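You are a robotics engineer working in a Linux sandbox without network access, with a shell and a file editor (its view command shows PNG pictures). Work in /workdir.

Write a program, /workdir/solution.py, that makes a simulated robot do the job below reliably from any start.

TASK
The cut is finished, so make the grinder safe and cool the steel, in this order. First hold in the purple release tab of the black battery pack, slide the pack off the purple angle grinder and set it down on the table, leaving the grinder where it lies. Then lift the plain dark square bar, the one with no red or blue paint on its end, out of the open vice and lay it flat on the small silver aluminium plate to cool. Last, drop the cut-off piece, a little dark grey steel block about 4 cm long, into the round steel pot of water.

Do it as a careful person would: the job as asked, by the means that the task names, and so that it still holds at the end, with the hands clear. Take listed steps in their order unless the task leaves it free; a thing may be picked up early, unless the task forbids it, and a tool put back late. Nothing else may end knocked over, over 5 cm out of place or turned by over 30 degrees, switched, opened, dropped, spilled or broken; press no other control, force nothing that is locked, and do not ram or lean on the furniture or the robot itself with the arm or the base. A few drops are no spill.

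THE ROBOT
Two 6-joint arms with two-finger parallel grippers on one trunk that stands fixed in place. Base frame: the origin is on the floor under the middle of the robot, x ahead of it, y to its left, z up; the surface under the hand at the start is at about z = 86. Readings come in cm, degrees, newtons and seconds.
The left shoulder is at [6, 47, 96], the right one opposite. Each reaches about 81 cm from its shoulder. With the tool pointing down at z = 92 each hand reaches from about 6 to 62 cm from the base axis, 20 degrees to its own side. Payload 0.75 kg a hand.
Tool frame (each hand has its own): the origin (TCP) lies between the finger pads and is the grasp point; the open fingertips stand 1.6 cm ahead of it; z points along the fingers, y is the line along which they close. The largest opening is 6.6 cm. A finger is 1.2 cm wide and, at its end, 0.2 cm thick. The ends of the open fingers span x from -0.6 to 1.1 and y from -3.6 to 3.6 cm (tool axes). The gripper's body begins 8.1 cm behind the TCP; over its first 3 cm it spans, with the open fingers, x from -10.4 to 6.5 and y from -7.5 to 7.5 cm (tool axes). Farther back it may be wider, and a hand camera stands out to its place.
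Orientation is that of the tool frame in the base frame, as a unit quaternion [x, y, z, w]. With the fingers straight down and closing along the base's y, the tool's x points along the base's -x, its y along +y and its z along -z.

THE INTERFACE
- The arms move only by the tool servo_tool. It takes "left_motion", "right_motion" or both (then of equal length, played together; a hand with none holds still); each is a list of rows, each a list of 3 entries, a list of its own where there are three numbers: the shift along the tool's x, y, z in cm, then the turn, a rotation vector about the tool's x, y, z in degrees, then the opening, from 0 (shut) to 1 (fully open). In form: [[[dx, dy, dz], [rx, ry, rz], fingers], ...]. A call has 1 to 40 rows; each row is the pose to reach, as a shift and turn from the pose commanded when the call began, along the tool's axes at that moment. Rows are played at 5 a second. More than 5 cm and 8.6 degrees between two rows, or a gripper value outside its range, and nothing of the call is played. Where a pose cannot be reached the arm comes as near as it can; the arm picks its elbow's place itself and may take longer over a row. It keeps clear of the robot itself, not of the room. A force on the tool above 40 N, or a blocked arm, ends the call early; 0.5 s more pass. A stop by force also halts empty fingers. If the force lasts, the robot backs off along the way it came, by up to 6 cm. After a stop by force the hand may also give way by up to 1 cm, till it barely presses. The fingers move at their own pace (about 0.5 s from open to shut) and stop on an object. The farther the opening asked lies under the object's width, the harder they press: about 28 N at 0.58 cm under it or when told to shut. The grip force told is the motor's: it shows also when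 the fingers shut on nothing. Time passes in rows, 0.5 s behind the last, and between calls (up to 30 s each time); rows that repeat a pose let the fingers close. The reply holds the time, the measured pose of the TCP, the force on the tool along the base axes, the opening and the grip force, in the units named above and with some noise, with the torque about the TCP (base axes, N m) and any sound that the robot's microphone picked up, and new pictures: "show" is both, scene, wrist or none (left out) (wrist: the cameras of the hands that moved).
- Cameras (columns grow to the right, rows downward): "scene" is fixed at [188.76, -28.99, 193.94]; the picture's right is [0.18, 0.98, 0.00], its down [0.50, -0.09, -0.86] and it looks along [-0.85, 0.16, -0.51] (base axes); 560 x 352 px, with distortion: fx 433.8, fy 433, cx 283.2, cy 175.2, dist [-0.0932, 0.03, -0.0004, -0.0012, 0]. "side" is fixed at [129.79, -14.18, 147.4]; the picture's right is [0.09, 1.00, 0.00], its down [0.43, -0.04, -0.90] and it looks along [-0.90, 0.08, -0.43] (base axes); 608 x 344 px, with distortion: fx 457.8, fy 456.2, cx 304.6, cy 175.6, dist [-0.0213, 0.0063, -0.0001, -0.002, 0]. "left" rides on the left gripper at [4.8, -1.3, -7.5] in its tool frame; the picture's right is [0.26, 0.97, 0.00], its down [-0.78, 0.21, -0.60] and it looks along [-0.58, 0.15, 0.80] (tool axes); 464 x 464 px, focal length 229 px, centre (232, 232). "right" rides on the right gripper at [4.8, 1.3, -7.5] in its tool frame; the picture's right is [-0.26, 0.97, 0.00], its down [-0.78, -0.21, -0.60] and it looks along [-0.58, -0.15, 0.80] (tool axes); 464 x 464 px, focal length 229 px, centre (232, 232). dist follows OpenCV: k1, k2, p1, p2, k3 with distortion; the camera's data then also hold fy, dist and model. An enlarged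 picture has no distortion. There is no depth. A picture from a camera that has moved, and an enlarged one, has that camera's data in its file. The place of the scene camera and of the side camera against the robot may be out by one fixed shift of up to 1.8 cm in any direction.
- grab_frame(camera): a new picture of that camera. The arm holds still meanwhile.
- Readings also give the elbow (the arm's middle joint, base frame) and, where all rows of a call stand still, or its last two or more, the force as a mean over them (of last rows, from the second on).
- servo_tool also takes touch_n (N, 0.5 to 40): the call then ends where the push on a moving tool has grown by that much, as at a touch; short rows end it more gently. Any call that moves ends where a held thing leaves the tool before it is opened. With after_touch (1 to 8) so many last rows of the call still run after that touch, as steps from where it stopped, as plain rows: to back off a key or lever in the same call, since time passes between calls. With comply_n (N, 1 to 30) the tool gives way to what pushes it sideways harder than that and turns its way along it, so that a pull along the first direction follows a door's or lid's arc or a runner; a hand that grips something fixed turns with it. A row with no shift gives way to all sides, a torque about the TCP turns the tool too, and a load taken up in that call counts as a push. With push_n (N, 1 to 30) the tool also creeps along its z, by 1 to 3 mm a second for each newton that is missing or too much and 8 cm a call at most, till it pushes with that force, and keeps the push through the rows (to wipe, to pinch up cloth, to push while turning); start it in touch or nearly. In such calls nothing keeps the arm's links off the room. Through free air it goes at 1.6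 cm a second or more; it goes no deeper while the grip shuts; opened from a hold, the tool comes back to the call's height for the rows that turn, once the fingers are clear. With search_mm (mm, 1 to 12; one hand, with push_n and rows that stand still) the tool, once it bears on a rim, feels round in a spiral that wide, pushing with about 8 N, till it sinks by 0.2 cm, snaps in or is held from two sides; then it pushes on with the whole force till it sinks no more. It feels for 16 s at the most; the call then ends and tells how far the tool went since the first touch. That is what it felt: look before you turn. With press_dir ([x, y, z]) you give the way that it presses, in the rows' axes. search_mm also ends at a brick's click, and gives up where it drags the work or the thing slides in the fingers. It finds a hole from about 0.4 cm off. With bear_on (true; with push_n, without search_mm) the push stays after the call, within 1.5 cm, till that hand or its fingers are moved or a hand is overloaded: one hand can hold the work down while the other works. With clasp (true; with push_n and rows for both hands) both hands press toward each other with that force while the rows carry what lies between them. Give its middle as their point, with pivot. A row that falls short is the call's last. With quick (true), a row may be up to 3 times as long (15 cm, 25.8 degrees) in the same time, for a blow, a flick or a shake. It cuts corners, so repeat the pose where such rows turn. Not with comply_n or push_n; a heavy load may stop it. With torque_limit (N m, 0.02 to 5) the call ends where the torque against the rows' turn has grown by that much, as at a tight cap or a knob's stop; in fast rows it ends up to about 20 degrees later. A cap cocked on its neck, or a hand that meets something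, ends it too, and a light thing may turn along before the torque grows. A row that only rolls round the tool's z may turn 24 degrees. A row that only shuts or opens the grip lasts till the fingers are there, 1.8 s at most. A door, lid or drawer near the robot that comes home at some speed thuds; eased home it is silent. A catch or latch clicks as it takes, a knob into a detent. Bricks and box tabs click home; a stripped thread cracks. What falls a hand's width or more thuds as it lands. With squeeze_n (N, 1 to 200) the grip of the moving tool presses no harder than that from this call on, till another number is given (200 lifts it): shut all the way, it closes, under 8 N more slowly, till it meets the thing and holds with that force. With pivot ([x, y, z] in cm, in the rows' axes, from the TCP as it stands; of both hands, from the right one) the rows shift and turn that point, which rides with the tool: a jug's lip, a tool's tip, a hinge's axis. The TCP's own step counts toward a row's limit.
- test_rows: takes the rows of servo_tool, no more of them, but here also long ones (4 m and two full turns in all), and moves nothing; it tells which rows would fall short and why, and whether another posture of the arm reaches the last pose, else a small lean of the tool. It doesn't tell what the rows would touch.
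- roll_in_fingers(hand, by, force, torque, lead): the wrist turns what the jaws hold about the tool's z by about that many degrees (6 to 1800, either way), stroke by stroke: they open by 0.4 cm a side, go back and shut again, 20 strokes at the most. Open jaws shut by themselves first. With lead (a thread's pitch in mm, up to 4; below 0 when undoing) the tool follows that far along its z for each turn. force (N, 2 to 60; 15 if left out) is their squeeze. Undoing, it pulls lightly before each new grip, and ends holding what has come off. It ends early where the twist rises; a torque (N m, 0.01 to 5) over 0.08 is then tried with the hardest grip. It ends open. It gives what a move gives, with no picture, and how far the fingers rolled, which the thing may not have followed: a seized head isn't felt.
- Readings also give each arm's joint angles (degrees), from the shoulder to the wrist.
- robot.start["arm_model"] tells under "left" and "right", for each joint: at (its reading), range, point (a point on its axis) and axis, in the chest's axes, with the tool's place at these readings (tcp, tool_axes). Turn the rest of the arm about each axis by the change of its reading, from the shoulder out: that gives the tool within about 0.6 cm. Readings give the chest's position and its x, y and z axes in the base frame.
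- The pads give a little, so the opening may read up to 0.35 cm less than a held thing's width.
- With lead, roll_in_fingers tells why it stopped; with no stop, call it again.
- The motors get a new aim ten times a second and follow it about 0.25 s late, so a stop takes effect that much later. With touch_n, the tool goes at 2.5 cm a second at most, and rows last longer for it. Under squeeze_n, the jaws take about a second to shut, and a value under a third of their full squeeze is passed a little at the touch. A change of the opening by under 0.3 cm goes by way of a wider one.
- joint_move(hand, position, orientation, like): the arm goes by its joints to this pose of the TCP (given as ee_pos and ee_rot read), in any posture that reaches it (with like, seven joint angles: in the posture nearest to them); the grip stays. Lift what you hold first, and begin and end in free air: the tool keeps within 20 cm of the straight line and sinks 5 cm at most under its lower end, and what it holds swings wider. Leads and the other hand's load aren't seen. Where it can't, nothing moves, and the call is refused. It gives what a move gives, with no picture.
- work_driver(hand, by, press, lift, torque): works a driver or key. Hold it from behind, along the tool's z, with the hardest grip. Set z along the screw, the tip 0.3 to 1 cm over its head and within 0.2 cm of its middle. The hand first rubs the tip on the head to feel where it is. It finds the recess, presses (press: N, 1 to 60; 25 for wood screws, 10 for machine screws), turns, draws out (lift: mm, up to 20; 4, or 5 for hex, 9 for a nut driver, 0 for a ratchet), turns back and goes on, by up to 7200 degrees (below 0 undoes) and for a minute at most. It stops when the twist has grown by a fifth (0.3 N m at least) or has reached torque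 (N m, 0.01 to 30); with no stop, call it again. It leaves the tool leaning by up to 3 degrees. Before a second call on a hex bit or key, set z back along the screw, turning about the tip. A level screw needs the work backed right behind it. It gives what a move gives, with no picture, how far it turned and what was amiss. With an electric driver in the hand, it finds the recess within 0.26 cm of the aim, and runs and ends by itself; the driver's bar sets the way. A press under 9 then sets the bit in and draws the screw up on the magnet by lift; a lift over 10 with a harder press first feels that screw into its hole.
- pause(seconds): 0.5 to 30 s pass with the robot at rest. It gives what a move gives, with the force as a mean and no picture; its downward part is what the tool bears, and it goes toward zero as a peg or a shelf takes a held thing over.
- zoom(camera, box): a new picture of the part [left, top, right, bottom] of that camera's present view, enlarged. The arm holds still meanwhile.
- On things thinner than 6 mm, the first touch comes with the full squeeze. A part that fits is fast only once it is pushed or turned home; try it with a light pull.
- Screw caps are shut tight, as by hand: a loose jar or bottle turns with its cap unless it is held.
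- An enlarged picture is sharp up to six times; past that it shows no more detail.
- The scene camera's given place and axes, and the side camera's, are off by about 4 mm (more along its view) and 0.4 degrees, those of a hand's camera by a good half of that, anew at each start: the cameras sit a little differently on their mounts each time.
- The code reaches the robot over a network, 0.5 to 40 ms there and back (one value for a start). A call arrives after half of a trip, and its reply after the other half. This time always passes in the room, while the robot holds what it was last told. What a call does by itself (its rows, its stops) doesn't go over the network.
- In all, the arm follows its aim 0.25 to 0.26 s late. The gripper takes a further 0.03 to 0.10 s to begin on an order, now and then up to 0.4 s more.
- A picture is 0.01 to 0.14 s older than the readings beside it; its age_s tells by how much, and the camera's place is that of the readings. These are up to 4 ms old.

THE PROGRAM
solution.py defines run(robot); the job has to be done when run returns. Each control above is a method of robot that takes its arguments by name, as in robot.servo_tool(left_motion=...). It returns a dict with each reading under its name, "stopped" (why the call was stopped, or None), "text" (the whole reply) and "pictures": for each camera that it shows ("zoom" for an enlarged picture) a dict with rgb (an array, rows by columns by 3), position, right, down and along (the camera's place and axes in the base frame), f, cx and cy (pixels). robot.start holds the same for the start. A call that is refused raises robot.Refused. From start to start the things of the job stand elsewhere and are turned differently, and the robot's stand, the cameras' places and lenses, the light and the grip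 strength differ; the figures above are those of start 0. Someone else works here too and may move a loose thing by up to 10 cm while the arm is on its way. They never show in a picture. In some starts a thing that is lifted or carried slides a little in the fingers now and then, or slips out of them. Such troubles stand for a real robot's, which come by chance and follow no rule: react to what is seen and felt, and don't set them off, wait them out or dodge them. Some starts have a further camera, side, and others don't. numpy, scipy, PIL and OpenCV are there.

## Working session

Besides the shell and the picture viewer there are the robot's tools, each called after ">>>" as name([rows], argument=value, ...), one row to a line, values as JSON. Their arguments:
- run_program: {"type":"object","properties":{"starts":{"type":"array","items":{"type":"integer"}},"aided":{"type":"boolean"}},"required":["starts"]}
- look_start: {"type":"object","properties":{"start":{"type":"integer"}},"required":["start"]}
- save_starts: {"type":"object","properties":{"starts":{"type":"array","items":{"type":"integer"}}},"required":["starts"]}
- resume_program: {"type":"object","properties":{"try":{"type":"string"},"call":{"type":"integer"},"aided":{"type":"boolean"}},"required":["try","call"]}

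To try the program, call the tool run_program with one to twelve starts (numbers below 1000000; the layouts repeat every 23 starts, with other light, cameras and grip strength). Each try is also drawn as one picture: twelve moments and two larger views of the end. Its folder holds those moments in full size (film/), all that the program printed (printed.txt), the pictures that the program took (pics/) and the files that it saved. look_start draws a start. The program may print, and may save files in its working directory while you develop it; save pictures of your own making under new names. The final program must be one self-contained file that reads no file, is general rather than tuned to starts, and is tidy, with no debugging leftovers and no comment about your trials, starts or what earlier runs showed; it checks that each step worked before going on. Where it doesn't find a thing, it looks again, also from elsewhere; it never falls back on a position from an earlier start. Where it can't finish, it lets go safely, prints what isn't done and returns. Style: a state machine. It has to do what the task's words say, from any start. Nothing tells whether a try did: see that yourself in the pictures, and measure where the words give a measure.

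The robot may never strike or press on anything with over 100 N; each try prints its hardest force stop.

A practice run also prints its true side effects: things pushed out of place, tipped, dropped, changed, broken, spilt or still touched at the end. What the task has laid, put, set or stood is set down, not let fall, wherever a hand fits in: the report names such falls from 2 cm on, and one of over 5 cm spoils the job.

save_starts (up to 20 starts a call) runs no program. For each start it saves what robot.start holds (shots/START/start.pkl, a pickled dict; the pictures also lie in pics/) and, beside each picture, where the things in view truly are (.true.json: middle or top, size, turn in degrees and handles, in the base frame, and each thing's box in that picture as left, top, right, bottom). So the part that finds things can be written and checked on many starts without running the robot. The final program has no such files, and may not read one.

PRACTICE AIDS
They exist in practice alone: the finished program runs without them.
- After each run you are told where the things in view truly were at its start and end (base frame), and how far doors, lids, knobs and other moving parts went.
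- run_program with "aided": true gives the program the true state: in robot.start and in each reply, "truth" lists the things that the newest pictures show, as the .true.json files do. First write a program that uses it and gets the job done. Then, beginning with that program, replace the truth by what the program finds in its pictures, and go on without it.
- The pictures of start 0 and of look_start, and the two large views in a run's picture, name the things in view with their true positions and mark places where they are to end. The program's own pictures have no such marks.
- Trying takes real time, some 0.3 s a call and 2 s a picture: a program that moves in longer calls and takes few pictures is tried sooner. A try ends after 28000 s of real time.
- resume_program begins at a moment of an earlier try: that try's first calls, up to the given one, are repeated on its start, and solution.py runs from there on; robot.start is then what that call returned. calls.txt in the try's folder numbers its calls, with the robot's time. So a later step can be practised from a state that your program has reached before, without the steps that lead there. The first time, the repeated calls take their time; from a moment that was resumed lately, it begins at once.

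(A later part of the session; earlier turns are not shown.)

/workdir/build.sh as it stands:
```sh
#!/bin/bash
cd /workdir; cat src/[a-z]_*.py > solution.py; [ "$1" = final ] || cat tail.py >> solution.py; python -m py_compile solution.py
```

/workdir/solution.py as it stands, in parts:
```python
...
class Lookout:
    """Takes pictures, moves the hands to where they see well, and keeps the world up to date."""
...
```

```bash
cd /workdir && cat src/f_plan.py src/g_look.py
```

```text
# ---------------------------------------------------------------- planning

HOVER = 7.0       # how far short of its goal the hand stops for a last look
BARRED = np.inf

# `hold` is the tool's pose in the frame of the thing; `span` is the thing's width between the fingers.
Grip = namedtuple("Grip", "arm hold span opening")


def pointing(heading, tilt):
    """The fingers down, then tilted toward the hand camera's side and turned about the vertical."""
    return rot(heading * Z) @ rot(tilt * Y) @ DOWN


def raised(pose, by=HOVER):
    return pose.moved(by * Z)


def backed_off(pose, by=HOVER):
    return pose @ Pose(-by * Z)


class Planner:
    """Chooses poses and ways that keep an arm clear of the table and of the known things."""

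    def __init__(self, world):
        self.world = world

    def room(self, points, *skip):
        """How near the points come to any known thing but those named, up to 10."""
        gaps = [10.0]
        for name in set(self.world.anchors) - set(skip):
            local = (~self.world[name])(points)
            local = local[np.linalg.norm(local, axis=1) < KINDS[name].size.max() + 10]
            gaps += [part.distance(local).min() for part in KINDS[name].parts if len(local)]
        return min(gaps)

    def hand_room(self, poses, opening, *skip):
        """The least room round the hand at these poses; the table counts for all but the fingers."""
        points = hand_points(opening)
        lowest = min(pose(points[points[:, 2] < -7])[:, 2].min() for pose in poses)
        return min(lowest - TABLE - 1.5, self.room(np.vstack([pose(points) for pose in poses]), *skip))

    @staticmethod
    def cheapest(options, penalty):
        """Of (cost, option) pairs, the least sum of cost and penalty, and its option; None if all are barred."""
        least, best = BARRED, None
        for cost, option in sorted(options, key=lambda pair: pair[0]):
            if cost < least:
                cost += penalty(option)
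            if cost < least:
                least, best = cost, option
        return least, best

    @staticmethod
    def tightness(room, least, ample):
        return BARRED if room < least else 4 * max(ample - room, 0) / ample

    @staticmethod
    def strain(arm, poses):
        """The penalty for poses that stretch the arm; BARRED if one is beyond its easy reach."""
        postures = [arm.easy_ik(pose) for pose in poses]
        if any(q is None for q in postures):
            return BARRED
        return max(62 - postures[0][2], 0) / 7 + np.abs(postures[0] - arm.q).max() / 300

    def route(self, arm, goal):
        """Joint readings on the way to `goal`, with the hand drawn up at both ends as far as it takes to pass freely."""
        def margins(q):
            points = arm.body(q)
            return vec(self.room(points), points[:, 2].min() - TABLE - 8)

        def spare(a, b, ends, growth):
            """The least margin to spare from a to b; near the `ends` it need only grow from what it is there."""
            way = np.linspace(a, b, int(np.abs(b - a).max() / 3) + 2)
            places = np.array([arm.fk(q).p for q in way])
            needed = [margins(q) - 0.5 + growth * np.linalg.norm(places - arm.fk(q).p, axis=1)[:, None] for q in ends]
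            return (np.array([margins(q) for q in way]) - np.minimum(4, np.min(needed, 0))).min()

        def drawn_up(q, by):
            pose = arm.fk(q + arm.offset)
            tops = [arm.ik(raised(pose, by)), arm.ik(backed_off(pose, by)), q - vec(0, 1.4 * by, 0, 0, 0, 0)]
            return max(((min(spare(q, top, [q], 0), 0), top) for top in tops if top is not None), key=lambda pair: pair[0])

        routes = []
        for by in (0, 5, 10, 16, 23, 30):
            (leaving, a), (arriving, b) = (drawn_up(q, by) if by else (0, q) for q in (arm.q, goal))
            routes.append((min(leaving, arriving, spare(a, b, (a, b), vec(0.3, 0.7))), [a, b, goal] if by else [goal]))
            if routes[-1][0] >= 0:
                break
        least, corners = max(routes, key=lambda pair: pair[0])
        if least < -1.5:
            raise Trouble("there is no clear way for the arm")
        return corners

    def vantage(self, arm, target, used, steepness):
        """A pose from which the hand's camera sees `target`, looking another way than from the poses `used`."""
        options = []
        for heading, tilt, distance in product(range(0, 360, 30), (-40, -20, 0, 20, 40), (29, 34)):
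            R = pointing(heading, tilt)
            sight = R @ unit(vec(-0.3, 0, 1))
            likeness = sum(max(1 - np.linalg.norm(rotvec(R @ other.R.T)) / 70, 0) for other in used)
            pose = Pose(target - distance * sight - R @ EYE, R)
            if -sight[2] > steepness:
                options.append((distance / 20 + abs(tilt) / 60 + 3 * likeness + self.strain(arm, [pose]), pose))

        def penalty(pose):
            points = target + vec(*product((-3, 3), (-3, 3), (0.5,)))
            hidden = np.zeros(len(points), bool)
            for name in self.world.anchors:
                at = self.world[name]
                for part in KINDS[name].parts if np.linalg.norm((at.p - target)[:2]) > 6 else ():
                    hidden |= part.hides((~at)(pose(EYE)), (~at)(points))
            return 3 * hidden.mean() + self.tightness(self.hand_room([pose], WIDEST), 6, 6)

        return self.cheapest(options, penalty)[1]

    def stick_grip(self, name, arms, slant, delivery):
        """The best way to take the bar or the piece, counting in what its `delivery` then costs."""
        length, width, _ = KINDS[name].size
        at, options = self.world[name], []
        if length > WIDEST:
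            ways = list(product(np.arange(-7, 7.1, 0.5), (0, 180), [width]))
        else:
            ways = [*product((0, -1.2, 1.2), (0, 20, 160, 180, 200, 340), [width]), (0, 90, length), (0, 270, length)]
        for arm, (offset, turn, span), tilt in product(arms, ways, (0, 12, 24, 35, 42, 50, -12, -24, -35, -42, -50)):
            lowest = TIPS * np.cos(np.radians(tilt)) + 0.6 * abs(np.sin(np.radians(tilt)))
            hold = Pose((offset, 0, lowest + (0.25 if at(offset * X)[2] < TABLE + 1 else -0.3)), pointing(turn, tilt))
            cost = 0.6 * abs(offset) + abs(abs(tilt) - slant) / 20 + abs(wrap(turn, 90)) / 12 + (span > width)
            cost += 0.5 * arms.index(arm) + self.strain(arm, [at @ hold, backed_off(at @ hold)])
            options += [(cost + 0.7 * tight, Grip(arm, hold, span, span + 2.2 - tight)) for tight in (0, 1)]
        skip = [name] + ["plate"] * int(at.p[2] > TABLE + 0.2)

        def penalty(grip):
            poses = [backed_off(at @ grip.hold, by) for by in (0, 2, 4.5, HOVER)]
            tightness = self.tightness(self.hand_room(poses, grip.opening, *skip), 0.3, 1.3)
            return tightness if tightness == BARRED else tightness + delivery(grip)[0]

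        return self.cheapest(options, penalty)[1]

    def laying(self, grip, views=()):
        """The cost and the tool's pose of laying the bar over the middle of the plate, lengthwise if it can be."""
        plate, turns = self.world["plate"], np.arange(0, 360, 15)
        bars = [plate @ placed(0, 0, FLOORS["plate"], turn) for turn in turns]
        costs = np.abs(wrap(turns, 180)) / 60
        if views:
            patch = fill(lump(0, (-12, 12), (-1.5, 1.5), 0), 1)
            beyond = [bar(patch)[KINDS["plate"].parts[0].distance((~plate @ bar)(patch)) > 1] for bar in bars]
            costs = costs + 6 * self.world.clutter(views, beyond)

        def penalty(bar):
            poses = [raised(bar @ grip.hold, up) for up in (0, HOVER)]
            strain = self.strain(grip.arm, poses)
            if strain == BARRED:
                return strain
            return (strain + self.tightness(self.room(bar(fill(bounds("bar"))), "bar", "plate"), 1, 3.5)
                    + self.tightness(self.hand_room(poses[:1], grip.opening, "bar", "plate"), 0.3, 1.5))

        cost, bar = self.cheapest(zip(costs, bars), penalty)
        return cost, bar and bar @ grip.hold

    def dropping(self, arm, span):
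        """The cost and the tool's pose of holding the piece just inside the mouth of the pot."""
        rim = self.world["pot"](KINDS["pot"].size[2] * Z)
        options = [(abs(tilt) / 50 - depth / 3 + 0.6, Pose(rim - depth * Z, pointing(heading, tilt)))
                   for heading, tilt, depth in product(range(0, 360, 30), (-35, -24, -12, 0, 12, 24, 35), (0.3, 1.8))]
        options = [(cost + self.strain(arm, [pose, backed_off(pose)]), pose) for cost, pose in options]
        return self.cheapest(options, lambda pose: self.tightness(self.hand_room([pose], span + 1.2, "piece"), 1, 2))

    def pack_spot(self, grip, seat, views):
        """A bare part of the table, beside the pack's seat on the grinder, where the hand can stand it."""
        ground = placed(*seat.p[:2], TABLE, seat.yaw)
        spots = [ground @ Pose((x, side * y, 0)) for x in (-2, 1, 4) for y in (11.5, 13.5, 15.5) for side in (-1, 1)]
        patch = fill(lump(0, (-5, 5), (-6, 6), 0), 0.7)
        costs = 15 * self.world.clutter(views, [spot(patch) for spot in spots])
        costs += [np.linalg.norm(spot.p - ground.p) / 10 for spot in spots]

        def penalty(spot):
            poses = [raised(spot @ grip.hold, up) for up in (0, 10)]
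            room = min(self.room(spot(fill(bounds("pack")))), self.hand_room(poses, WIDEST))
            return self.strain(grip.arm, poses) + self.tightness(room, 1.5, 3.5)

        return self.cheapest(zip(costs, spots), penalty)[1]


# ---------------------------------------------------------------- looking for things

class Lookout:
    """Takes pictures, moves the hands to where they see well, and keeps the world up to date."""

    STRAY = 13.0      # how far round its last place a thing is sought first

    def __init__(self, robot, world, plan):
        self.robot, self.world, self.plan = robot, world, plan
        self.arms = list(world.arms.values())
        self.fixed = [camera for camera in ("scene", "side") if camera in robot.start["pictures"]]
        self.middle = np.mean([arm.shoulder for arm in self.arms], 0) * (1, 1, 0) + vec(43, 0, TABLE)
        self.active = None
        self.views = []

    # ---- moving about

    def park(self, arm):
        pose = Pose(arm.shoulder + vec(24, 0, 22), DOWN)
        if np.linalg.norm(arm.pose.p - pose.p) > 5:
            arm.swing(self.plan.route(arm, arm.ik(pose)))

    def go(self, arm, pose):
        """Takes one hand to a pose in free air, with the other out of its way."""
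        for other in self.arms:
            if other is not arm:
                self.park(other)
        self.active, goal = arm, arm.ik(pose)
        if goal is None:
            raise Trouble("a pose is out of reach")
        arm.swing(self.plan.route(arm, goal))

    def nearest(self, point):
        """The arms, the handier for that point first."""
        return sorted(self.arms, key=lambda arm: np.linalg.norm(arm.shoulder - point) - 15 * (arm is self.active))

    def visit(self, target, arms, used, steepness=0.6):
        """Looks at a point from a new side, with the first of the arms that can; False if none can."""
        for arm in arms:
            pose = self.plan.vantage(arm, target, used, steepness)
            if pose:
                used.append(pose)
                self.go(arm, pose)
                self.look(arm, target)
                return True
        return False

    # ---- pictures

    def enlarged(self, camera, point, half):
        """A fixed camera's view of `half` centimetres to either side of a point."""
        picture = self.robot.start["pictures"][camera]
        x, y, depth = np.array([picture["right"], picture["down"], picture["along"]]) @ (point - picture["position"])
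        size = vec(*picture["rgb"].shape[1::-1])
        reach = size * min(half * picture["f"] / depth / size[0], 0.5)
        centre = np.clip(picture["f"] * vec(x, y) / depth + (picture["cx"], picture["cy"]), reach, size - reach)
        reply = self.robot.zoom(camera=camera, box=[int(edge) for edge in (*(centre - reach), *(centre + reach))])
        return View(camera, reply["pictures"]["zoom"])

    def doubted(self, views, share):
        """The things that are well within these views, but less borne out than that share of their proof."""
        return [name for name, (found, amount) in self.world.support(views, list(self.world.anchors)).items()
                if found < share * KINDS[name].proof and amount > 4 * KINDS[name].size[0]]

    def take_in(self, views):
        """Learns from new views. A thing that seems nudged is let loose; one that seems gone is sought again."""
        world, self.views = self.world, views
        for view in views:
            world.admit(view)
        for name in self.doubted([view for view in views if view.camera in self.fixed], 1.0):
            world.put(name, world[name], 1.0)
        for view in views:
            world.absorb(view, list(world.anchors))
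        for name in self.doubted(views, 0.5):
            self.sees(name)

    def around(self, point):
        return [self.enlarged(camera, point, 25) for camera in self.fixed]

    def look(self, arm, point=None):
        """Takes in the hand camera's picture, and the fixed cameras' views round a point if one is given."""
        views = [] if point is None else self.around(point)
        self.take_in(views + [View(arm.side, self.robot.grab_frame(camera=arm.side)["pictures"][arm.side])])

    def overview(self):
        self.take_in([self.enlarged(camera, self.middle + y * Y, 36) for camera in self.fixed for y in (-25, 25)])

    # ---- finding

    def adopt(self, name, leads, views):
        """Believes the best lead of a search, if the views bear it out."""
        rate, pose = leads[0]
        if rate > KINDS[name].proof:
            self.world.put(name, pose, 1.5)
            for view in views:
                self.world.absorb(view, [name])
        return rate > KINDS[name].proof

    def leads(self, name, views, near=None):
        """Likely places of a thing, near a point or anywhere, as (rate, pose), best first."""
        leads = []
        for rank, found in enumerate(self.searches(name, views, near)):
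            leads += [(rate - self.world.suspicion(views, name, pose) - 0.02 * rank, pose) for rate, pose in found]
            if any(rate > KINDS[name].proof + 0.15 for rate, _ in leads):
                break
        return sorted(leads, key=lambda lead: -lead[0])

    def searches(self, name, views, near):
        """Seeks a thing in each way that it may lie, the likeliest first."""
        world = self.world
        for bed, rest in BEDS.get(name, [(None, UPRIGHT)]):
            search = partial(world.search, name, bed, rest, views)
            if bed is None:
                yield search(self.middle, vec(26, 54)) if near is None else search(near, self.STRAY)
            elif bed in world:
                seat = world[bed] @ SEATS.get(bed, Pose())
                if near is None or np.linalg.norm((seat.p - near)[:2]) < self.STRAY + 5:
                    yield search(seat.p, 6, yaw=seat.yaw, swing=20 if bed in SEATS else 180)
        if name == "bar" and near is not None and len({view.camera for view in views}) > 1:
            yield [self.leaning(name, views, near)]

    def leaning(self, name, views, near):
        """The likeliest place of a bar that leans on something with one end on the table."""
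        def sloped(slope, *where, **turned):
            rest = Pose(KINDS[name].size[0] / 2 * abs(np.sin(np.radians(slope))) * Z, rot(slope * Y))
            rate, pose = self.world.search(name, None, rest, views, *where, **turned)[0]
            return rate, slope, pose

        best = max(sloped(slope, near, self.STRAY) for slope in range(-60, 61, 8))
        for step in (4, 2, 1):
            _, slope, pose = best
            best = max(best, *(sloped(slope + by, pose.p, 2, yaw=pose.yaw, swing=8) for by in (-step, step)))
        return best[0], best[2]

    def firm(self, name):
        """Whether the latest views plainly show a thing where it is thought to be."""
        if name not in self.world:
            return False
        case = self.views, name, self.world[name]
        return self.world.share(*case) - self.world.suspicion(*case) > KINDS[name].proof + 0.1

    def sees(self, name, near=None):
        """Whether the latest views show a thing where it was, or else near there."""
        near = self.world[name].p if near is None else near
        return self.firm(name) or self.adopt(name, self.leads(name, self.views, near), self.views)

    def sees_in_pot(self, name):
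        """Looks into the pot from several sides; two must agree, as a glint on the water can deceive one."""
        used, views = [], []
        while len(views) < 4 and self.visit(self.world["pot"].p, self.nearest(self.world["pot"].p), used, 0.93):
            views.append(self.views[-1])
            for _, pose in self.world.search(name, "pot", UPRIGHT, views, self.world["pot"].p, 5):
                if sum(self.world.share([view], name, pose) > 0.4 for view in views) > 1:
                    return True
        return False

    def survey(self, large, small):
        """Places the things from the fixed cameras; the large ones in one camera, which brings the other into line."""
        self.overview()
        first = [view for view in self.views if view.camera == self.fixed[0]]
        for name in large:
            self.adopt(name, self.leads(name, first), first)
        for view in self.views[len(first):]:
            self.world.absorb(view, list(self.world.anchors))
        for name in large + small:
            if name not in self.world:
                self.adopt(name, self.leads(name, self.views), self.views)
        self.views = []

    def guesses(self, name):
        """Where to look for a thing: its last place, then what the fixed cameras suggest, then all over the table."""
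        if name in self.world:
            yield from [self.world[name].p] * 2
        self.world.forget(name)
        self.overview()
        yield from (pose.p for _, pose in self.leads(name, self.views)[:3])
        yield from (self.middle + (x, y, 0) for y in (0, 20, -20, 40, -40) for x in (-10, 10))

    def find(self, name):
        """Looks from one place after another until a thing is plainly seen."""
        if name in self.world and not self.firm(name):
            self.take_in(self.around(self.world[name].p))
        if self.firm(name):
            return
        used = []
        for guess in self.guesses(name):
            if self.visit(guess, self.nearest(guess), used) and self.sees(name, guess):
                return
        raise Trouble(f"the {name} is nowhere to be seen")

    def study(self, arm, point):
        """Looks at a point from several sides until the arm knows where its hand truly is; True if that took a look."""
        used = [arm.pose] * (arm is self.active)
        known = len(used)
        for _ in range(3):
            if arm is not self.active or self.world.doubt(arm) > 0.55:
                self.visit(point, [arm], used)
        return len(used) > known
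```

```bash
cd /workdir && cat src/h_job.py tail.py brief.py
```

```text
# ---------------------------------------------------------------- the job

def on_pack(heading, x, z, lean):
    """The tool's pose in the pack's frame, given the point midway between its fingertips."""
    return backed_off(Pose((x, 0, z), rot(lean * Y) @ pointing(heading, 0)), TIPS)


def about(point, shift, turn):
    """A turn about a point, and a shift."""
    return Pose(point).moved(shift, turn) @ ~Pose(point)


class Job:
    """A state machine: each state is a method that does its part, checks it and gives the next state."""

    ATTEMPTS = 8

    def __init__(self, robot):
        self.robot = robot
        self.world = World({side: Arm(robot, side) for side in ("left", "right")})
        self.plan = Planner(self.world)
        self.eyes = Lookout(robot, self.world, self.plan)
        self.steps = [("the pack is not off the grinder and set down on the table", self.find_pack),
                      ("the bar is not laid on the plate", self.find_bar),
                      ("the piece is not in the pot", self.find_piece)]
        self.grip = None          # the grip in use
        self.refuge = None        # the tool's pose at which its load can safely be left
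        self.resume = None        # the state that goes on with that load
        self.heading = None       # which way round the hand takes the pack
        self.spot = None          # where the pack is to stand
        self.piece_carried = False

    def run(self):
        state, entered = self.survey, Counter()
        while state:
            entered[len(self.steps), state] += 1
            if entered[len(self.steps), state] > self.ATTEMPTS:
                state = {self.give_up: self.finish, self.finish: None}.get(state, self.give_up)
                continue
            try:
                state = state()
            except (Trouble, self.robot.Refused) as trouble:
                print(f"{state.__name__}: {trouble}")
                state = state if state in (self.survey, self.give_up, self.finish) else self.recover
        for step, _ in self.steps:
            print("Not done:", step)

    def next_step(self):
        del self.steps[0]
        return self.steps[0][1] if self.steps else self.finish

    def survey(self):
        self.eyes.survey(["grinder with pack", "vice", "pot"], ["bar", "plate", "piece"])
        return self.find_pack

    # ---- taking hold and letting go

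    def approach(self, name, arm, poses, within, wide=False):
        """Nears a thing through these poses, with a look at each; gives its small shift, or None if it has moved."""
        was, shift = self.world[name], Pose()
        for pose in poses:
            (self.eyes.go if pose is poses[0] else Arm.line)(arm, shift @ pose)
            self.eyes.look(arm, was.p if wide else None)
            if not self.eyes.sees(name):
                raise Trouble(f"the {name} is no longer there")
            now, period = self.world[name], KINDS[name].period
            turn = wrap(now.yaw - was.yaw, period) if period else 0
            if np.linalg.norm(now.p - was.p) > within or abs(turn) > 6 or not self.eyes.firm(name):
                arm.line(shift @ poses[0])
                self.eyes.views = []
                return None
            shift = about(was.p, now.p - was.p, turn * Z)
        return shift

    def shut_on(self, name, slack):
        arm = self.grip.arm
        arm.grip(0)
        if abs(arm.width - self.grip.span) > slack:
            raise Trouble(f"the fingers shut to {arm.width:.1f} cm, which is no proper grip on the {name}")
        arm.load, self.refuge = (name, ~self.grip.hold), arm.pose
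        self.world.forget(name)

    def holding(self):
        return bool(self.grip and self.grip.arm.load) and self.grip.arm.width > self.grip.span - 0.7

    def check_load(self):
        if not self.holding():
            raise Trouble("the load has left the fingers")

    def let_go(self, floor=0.0):
        """Opens the fingers, notes where their load is to be looked for, and draws the hand up."""
        arm = self.grip.arm
        if arm.load:
            pose = arm.pose @ arm.load[1]
            self.world.put(arm.load[0], placed(*pose.p[:2], TABLE + floor, pose.yaw))
        arm.grip(self.grip.opening)
        arm.load, self.resume, self.eyes.views = None, None, []
        if arm.pose.p[2] < TABLE + 16:
            arm.line(backed_off(arm.pose, 5), 0.8)

    def set_down(self, pose, floor=0.0):
        self.check_load()
        self.grip.arm.lower(pose, 2)
        self.let_go(floor)

    def take_stick(self, name, slant, delivery, then):
        """Grips the bar or the piece and lifts it; False if it is seen to have moved on the way there."""
        for _ in range(3):
            grip = self.plan.stick_grip(name, self.eyes.nearest(self.world[name].p), slant, delivery)
            if not grip:
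                raise Trouble(f"there is no way to grip the {name}")
            if not self.eyes.study(grip.arm, self.world[name].p):
                break
        self.grip, arm, at = grip, grip.arm, self.world[name]
        arm.opening = grip.opening
        shift = self.approach(name, arm, [backed_off(at @ grip.hold, by) for by in (HOVER, 3)], 1.0)
        if not shift:
            return False
        pose = shift @ at @ grip.hold
        arm.settle(backed_off(pose, 3))
        arm.line(pose, 0.5)
        arm.settle(pose, 0.25, 1)
        if np.linalg.norm(arm.pose.p - pose.p) > 0.7:
            raise Trouble(f"the fingers did not get round the {name}")
        self.shut_on(name, 0.45)
        self.resume = then
        arm.line(raised(arm.pose, 3), 0.5)
        self.check_load()
        arm.line(backed_off(arm.pose, 4))
        return True

    def carry_over(self, name, planned, short_of):
        """Brings the load to the plate or the pot; gives the pose to leave it at, or None if that has moved."""
        self.eyes.find(name)
        _, pose = planned()
        if not pose:
            raise Trouble(f"there is no way to bring the load to the {name}")
        shift = self.approach(name, self.grip.arm, [short_of(pose, by) for by in (HOVER, 2.5)], 1.5, wide=True)
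        return shift and shift @ pose

    # ---- the pack

    def standing_pack(self):
        """The pack's pose on the grinder, and the name of the thing by which that is known."""
        if "pack" in self.world:
            return self.world["pack"], "pack"
        return self.world["grinder with pack"] @ PACK_SEAT, "grinder with pack"

    def find_pack(self):
        if "grinder" in self.world:
            return self.check_pack
        self.eyes.find("grinder with pack")
        return self.plan_pack

    def plan_pack(self):
        seat, _ = self.standing_pack()
        for arm, heading in product(self.eyes.nearest(seat.p), (90, -90)):
            grip = Grip(arm, on_pack(heading, -0.2, 8.05, 10), 5.5, WIDEST)
            if self.plan.strain(arm, [raised(seat @ grip.hold, up) for up in (0, 10)]) < BARRED:
                self.eyes.study(arm, seat.p)
                self.grip, self.heading, self.spot = grip, heading, self.plan.pack_spot(grip, seat, self.eyes.views)
                if self.spot:
                    return self.grip_pack
        raise Trouble("there is no way to take the pack off and set it down")

    def grip_pack(self):
        """Sets one fingertip on the grinder's foot and the other behind the tab, then pinches the tab in."""
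        arm, (seat, name) = self.grip.arm, self.standing_pack()
        arm.opening = WIDEST
        shift = self.approach(name, arm, [seat @ on_pack(self.heading, -0.28, height, 0) for height in (17, 12)], 1.5)
        if not shift:
            return self.find_pack
        seat = shift @ seat
        arm.settle(seat @ on_pack(self.heading, -0.28, 11.3, 0), 0.12, 4)
        astride = seat @ on_pack(self.heading, -0.28, 9, 0)
        arm.line(astride, 0.5)
        if arm.pose.p[2] > astride.p[2] + 0.5:
            raise Trouble("a finger has met the top of the pack")
        arm.line(raised(seat @ self.grip.hold, -0.35), 0.3, free=False)
        self.shut_on("pack", 0.25)
        if name in self.world:
            self.world.put("grinder", self.world[name])
            self.world.forget(name)
        self.resume = self.free_pack
        return self.free_pack

    def free_pack(self):
        """Levers the pack over its detent; the front fingertip holds the grinder down, and a push adds to the grip."""
        arm, seat = self.grip.arm, self.world["grinder"] @ PACK_SEAT
        levers = [about(FULCRUM, (push, 0, -0.55), lean * Y) for push in (0.7, 1.3) for lean in range(0, 13, 3)]
        while arm.heard.rfind("pop") <= arm.heard.rfind("snap"):
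            if not levers:
                self.resume = None
                raise Trouble("the pack does not come free")
            arm.line(seat @ levers.pop(0) @ self.grip.hold, 0.5, free=False)
        self.resume = self.slide_pack
        return self.slide_pack

    def slide_pack(self):
        arm, seat = self.grip.arm, self.world["grinder"] @ PACK_SEAT
        arm.line(raised(seat @ self.grip.hold, 3), 0.3)
        self.check_load()
        self.eyes.look(arm, seat.p)
        lying, *tipped = (self.world.share(self.eyes.views, "grinder", self.world["grinder"] @ about(15 * X, 0, tilt * Y))
                          for tilt in (0, 3, 4, 5, 6))
        if max(tipped) > lying + 0.05:
            arm.heard, self.resume = "", None
            raise Trouble("the grinder came up with the pack")
        arm.line(raised(seat @ self.grip.hold, 9.5), 0.6)
        self.refuge, self.resume = self.spot @ self.grip.hold, self.set_pack
        return self.set_pack

    def set_pack(self):
        arm, pose = self.grip.arm, self.spot @ self.grip.hold
        arm.line(Pose((*pose.p[:2], arm.pose.p[2]), pose.R))
        arm.line(raised(pose, 3))
        self.set_down(pose)
        return self.check_pack

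    def check_pack(self):
        self.eyes.find("pack")
        self.eyes.find("grinder")
        pack, seat = self.world["pack"], self.world["grinder"] @ PACK_SEAT
        return self.plan_pack if np.linalg.norm(pack.p - seat.p) < 4 and pack.R[2, 2] > 0.5 else self.next_step()

    # ---- the bar

    def find_bar(self):
        self.eyes.find("plate")
        self.eyes.find("bar")
        return self.grip_bar

    def grip_bar(self):
        return self.lay_bar if self.take_stick("bar", 35, self.plan.laying, self.lay_bar) else self.find_bar

    def lay_bar(self):
        pose = self.carry_over("plate", lambda: self.plan.laying(self.grip, self.eyes.views), raised)
        if not pose:
            return self.lay_bar
        self.set_down(pose, FLOORS["plate"])
        return self.check_bar

    def check_bar(self):
        self.eyes.find("bar")
        self.eyes.find("plate")
        off = (~self.world["plate"])(self.world["bar"].p)
        if np.any(np.abs(off[:2]) > KINDS["plate"].size[:2] / 4):
            raise Trouble("the bar does not lie over the middle of the plate")
        return self.next_step()

    # ---- the piece

    def find_piece(self):
        if self.piece_carried:
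            return self.check_piece
        self.eyes.find("piece")
        return self.grip_piece

    def grip_piece(self):
        dropping = lru_cache(self.plan.dropping)
        taken = self.take_stick("piece", 0, lambda grip: dropping(grip.arm, grip.span), self.drop_piece)
        return self.drop_piece if taken else self.find_piece

    def drop_piece(self):
        self.grip, self.piece_carried = self.grip._replace(opening=self.grip.span + 1.2), True
        pose = self.carry_over("pot", lambda: self.plan.dropping(self.grip.arm, self.grip.span), backed_off)
        if not pose:
            return self.drop_piece
        self.grip.arm.line(pose)
        self.check_load()
        self.let_go()
        return self.check_piece

    def check_piece(self):
        if self.eyes.sees_in_pot("piece"):
            return self.next_step()
        self.eyes.find("piece")
        return self.grip_piece

    # ---- when things go wrong, and the end

    def leave_load(self):
        """Sets down whatever the hand still holds, and frees the hand."""
        arm = self.grip.arm
        if self.holding():
            if np.linalg.norm((arm.pose.p - self.refuge.p)[:2]) > 2:
                self.eyes.go(arm, raised(self.refuge, 3))
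            arm.lower(self.refuge, 2)
        self.let_go()

    def recover(self):
        """Goes on with a load that is still held; otherwise takes the step up again from its beginning."""
        self.eyes.views = []
        if self.holding() and self.resume:
            return self.resume
        if self.grip:
            self.leave_load()
        return self.steps[0][1]

    def give_up(self):
        if self.grip:
            self.leave_load()
        return self.finish

    def finish(self):
        for arm in self.eyes.arms:
            self.eyes.park(arm)


def run(robot):
    Job(robot).run()


# ======================= development only
import pickle, time, traceback
np.set_printoptions(precision=2, suppress=True, linewidth=220)
_out = open('out.txt', 'w'); _T = {}; _LOG = []; _N = [0]; _t0 = time.time(); _print = print
def say(*a):
    _out.write(' '.join(f'{x:.2f}' if isinstance(x, float) else str(x) for x in a) + '\n'); _out.flush()
def print(*a):
    say('PRINT', *a); _print(*a)
def _pack(r):
    r = dict(r); r['pictures'] = {k: dict(p, rgb=cv2.imencode('.png', p['rgb'])[1]) for k, p in r.get('pictures', {}).items()}; return r
class _Spy:
    def __init__(s, robot):
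        s.r = robot; s.Refused = robot.Refused; s.start = robot.start; _LOG.append(('start', {}, _pack(s.start))); s.note(s.start)
    def note(s, r):
        for t in r.get('truth', []): _T[t['name']] = t
    def __getattr__(s, n):
        def f(**k):
            if time.time() - _t0 > 2000: raise RuntimeError('dev time limit')
            r = getattr(s.r, n)(**k); _LOG.append((n, k, _pack(r))); s.note(r); s.last = r
            if r.get('stopped') or r.get('heard'): say('   !', len(_LOG) - 1, r.get('stopped'), r.get('heard'))
            return r
        return f
def _true(n):
    m = {'bar': 'square steel bar', 'plate': 'aluminium coupon', 'piece': 'steel sample', 'pot': 'quench pot', 'pack': 'battery pack'}
    if n in m and m[n] in _T: t = _T[m[n]]; return placed(*t['centre'], t['yaw'])
    if n.startswith('grinder') and 'cut-off disc' in _T: c = _T['cut-off disc']['centre']; return placed(c[0] - 13.1, c[1], 86, _T.get('angle grinder', {}).get('yaw', 0))
    if n == 'vice' and 'vice jaw' in _T: c = _T['vice jaw']['centre']; return placed(c[0] - 1.7, c[1], 86, 0)
def _err(n, p):
    t = _true(n)
    return np.r_[p.p[:2], p.yaw] if t is None else np.r_[(p.p - t.p)[:2], wrap(p.yaw - t.yaw, KINDS[n].period or 1e-6)]
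def _wrap(cls, name, after):
    f = getattr(cls, name)
    def g(s, *a, **k):
        r = f(s, *a, **k); after(s, r, *a, **k); return r
    g.__name__ = name; setattr(cls, name, g)
def _draw(W, view):
    im = (255 * (view.rgb[..., ::-1] / 255.) ** .7).astype('u1').copy()
    cs, _ = cv2.findContours(view.open, cv2.RETR_LIST, cv2.CHAIN_APPROX_SIMPLE); cv2.drawContours(im, cs, -1, (255, 128, 0), 1)
    for u in view.project(W.marks(view, list(W.anchors), 9).points): cv2.circle(im, tuple(map(int, u * 16)), 10, (0, 255, 255), -1, cv2.LINE_AA, 4)
    cv2.putText(im, f'{_N[0]} {view.camera}', (5, 18), 0, .6, (0, 0, 255), 2); cv2.imwrite(f'o{_N[0]:03d}.jpg', im); _N[0] += 1
def _took(s, r, views):
    for v in views:
        say(f'   view {_N[0]} call {len(_LOG) - 1}', v.camera, ' '.join(f'{n[:5]} {a:.2f}/{b:.0f}' for n, (a, b) in s.world.support([v], list(s.world.anchors)).items()),
            *((s.world.arms[v.camera].offset, s.world.doubt(s.world.arms[v.camera])) if v.camera in s.world.arms else ())); _draw(s.world, v)
def _moved(s, r, end, *a, **k):
    rp = s.robot.last
    say('      line', len(_LOG) - 1, end.p, 'err', s.pose.p - end.p, rotvec(s.pose.R @ end.R.T), 'F', np.array(rp[s.side + '_contact_force']), 'w', s.width)
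_wrap(Lookout, 'take_in', _took)
_wrap(Lookout, 'leads', lambda s, r, n, *a, **k: say('   leads', n, *[f'{x:.2f}{_err(n, p)}' for x, p in r[:1] + [e for e in r if np.linalg.norm(e[1].p - r[0][1].p) > 2.5][:2]]))
_wrap(Lookout, 'sees', lambda s, r, n, *a, **k: say('   sees', n, r, *((float(s.world.share(s.views, n, s.world[n])), _err(n, s.world[n])) if n in s.world else ())))
_wrap(Lookout, 'go', lambda s, r, arm, p: say('   go', arm.side, p.p, 'z', p.R[:, 2], 'q', arm.q.round(), 'err', arm.pose.p - p.p))
_wrap(Arm, 'line', _moved)
_wrap(Arm, 'grip', lambda s, r, o: say('      grip', o, s.width))
_wrap(Planner, 'route', lambda s, r, arm, g: len(r) > 1 and say('   raised', arm.fk(r[0]).p - arm.fk(arm.q).p, arm.fk(r[1]).p - arm.fk(g).p))
_wrap(Planner, 'stick_grip', lambda s, r, *a: say('   grip', r and (r.arm.side, r.hold.p, r.hold.R[:, 2], r.hold.R[:, 0], r.opening)))
_wrap(Lookout, 'firm', lambda s, r, n: n in s.world and s.views and say('   firm', n, r, float(s.world.share(s.views, n, s.world[n])), float(s.world.suspicion(s.views, n, s.world[n])), _err(n, s.world[n])))
_wrap(Job, 'let_go', lambda s, r, *a: say('   let go'))
_wrap(Job, 'check_load', lambda s, r: say('   held', [(n[:8], _T[n]['centre'], _T[n]['tilt']) for n in ('battery pack', 'square steel bar', 'steel sample') if n in _T and s.grip.arm.load[0] in n.replace('sample', 'piece')]))
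_wrap(World, 'search', lambda s, r, n, on, rest, views, *a, **k: on == 'pot' and say('   inpot', *[f'{x:.2f}{_err(n, p)}{np.array([s.share([v], n, p) for v in views])}' for x, p in r[:1] + [e for e in r if np.linalg.norm(e[1].p - r[0][1].p) > 2.5][:2]]))
def _state(n):
    f = getattr(Job, n)
    def g(s):
        say(f'== {n} call {len(_LOG) - 1} t {time.time() - _t0:.0f}'); return f(s)
    g.__name__ = n; setattr(Job, n, g)
for _n in [n for n in vars(Job) if n.split('_')[0] in ('survey', 'find', 'grip', 'plan', 'free', 'slide', 'set', 'lay', 'drop', 'recover', 'give', 'finish', 'check') and n not in ('check_load', 'set_down')]: _state(_n)
def run(robot):
    try: Job(_Spy(robot)).run()
    except Exception: say(traceback.format_exc()); _print(traceback.format_exc()[-600:])
    say(f'END t {time.time() - _t0:.0f}'); pickle.dump(_LOG, open('log.pkl', 'wb'))
import sys,glob,re
for a in sys.argv[1:]:
  for d in sorted(glob.glob(f'/workdir/runs/{a}*')):
    L=open(d+'/out.txt').read().split('\n'); o=[]; F=0
    for l in L:
        if l.startswith('=='): o.append(l.split()[1]+':'+l.split()[3])
        elif l.startswith(('PRINT','END','Trace')) or 'Error' in l: o.append('['+l[:130]+']')
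        elif l.startswith('   !'): o.append('('+re.sub(r'stopped in row \d+ \(\w+ hand\): | None','',l[5:])[:70]+')')
        m=re.search(r' F \[([^\]]*)\]',l)
        if m: F=max(F,sum(float(x)**2 for x in m.group(1).split())**.5)
    print(d.split('/')[-1],f'F{F:.0f}',' '.join(o))
```

```bash
cd /workdir && ./build.sh && for d in $(ls shots | sort -n); do if ls shots/$d/pics/*side*.png >/dev/null 2>&1; then echo -n "$d:S "; else echo -n "$d:- "; fi; done; echo; ls runs | tail -20; cat sub.py off.py tr.py
```

```text
0:S 1:S 2:S 3:S 4:S 5:S 6:S 7:S 8:S 9:S 10:S 11:S 12:S 13:S 14:S 15:S 16:S 17:S 18:S 19:S 20:S 21:S 22:S 
031_start46
031_start48
031_start49
031_start57
031_start62
031_start65
031_start66
031_start67
032_start0
032_start11
032_start12
032_start16
032_start2
032_start3
033_start1
033_start19
033_start2
033_start4
034_start19
034_start2
def sub(f,a,b,c=1):
    f='/workdir/'+f; s=open(f).read(); assert a in s,(f,a); open(f,'w').write(s.replace(a,b,c))
def between(f,a,b,new):
    f='/workdir/'+f; s=open(f).read(); i=s.index(a); j=s.index(b,i) if b else len(s); open(f,'w').write(s[:i]+new+s[j:])
"""Offline replay of logged pictures."""
import pickle,sys,os,glob,time
exec(''.join(open('/workdir/src/'+f).read() for f in sorted(os.listdir('/workdir/src')) if f.endswith('.py')))
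np.set_printoptions(precision=2,suppress=True,linewidth=200)
def unpack(r):
    r=dict(r); r['pictures']={k:dict(p,rgb=cv2.imdecode(p['rgb'],1)) for k,p in r.get('pictures',{}).items()}; return r
class Replay:
    Refused=type('Refused',(Exception,),{})
    def __init__(s,run,side=True):
        s.log=pickle.load(open(sorted(glob.glob(f'/workdir/runs/{run}*'))[0]+'/log.pkl','rb')); s.start=unpack(s.log[0][2]); s.i=0
        s.T={t['name']:t for t in s.start.get('truth',[])}
        if not side: s.start['pictures'].pop('side',None)
    def __getattr__(s,n):
        def f(**k):
            s.i+=1
            while s.log[s.i][0]!=n or s.log[s.i][1].get('camera')!=k.get('camera'): s.i+=1
            s.T.update({t['name']:t for t in s.log[s.i][2].get('truth',[])})
            return unpack(s.log[s.i][2])
        return f
M={'bar':'square steel bar','plate':'aluminium coupon','piece':'steel sample','pot':'quench pot','pack':'battery pack'}
import pickle,sys,glob
L=pickle.load(open(sorted(glob.glob(f'/workdir/runs/{sys.argv[1]}*'))[0]+'/log.pkl','rb')); last={}
for i,(n,k,r) in enumerate(L):
    for t in r.get('truth',[]):
        if any(w in t['name'] for w in sys.argv[2:]):
            s=(t['centre'],t.get('yaw'),t.get('tilt'))
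            if last.get(t['name'])!=s: print(i,n,r.get('clock'),t['name'],*s)
            last[t['name']]=s
```

```bash
cd /workdir && cat > hook2.py <<'EOF'

_init = Lookout.__init__
def _noside(s, *a):
    _init(s, *a); s.fixed = ['scene']
Lookout.__init__ = _noside
EOF
./build.sh && cat hook2.py >> solution.py && python -m py_compile solution.py
```

```text
(no output)
```

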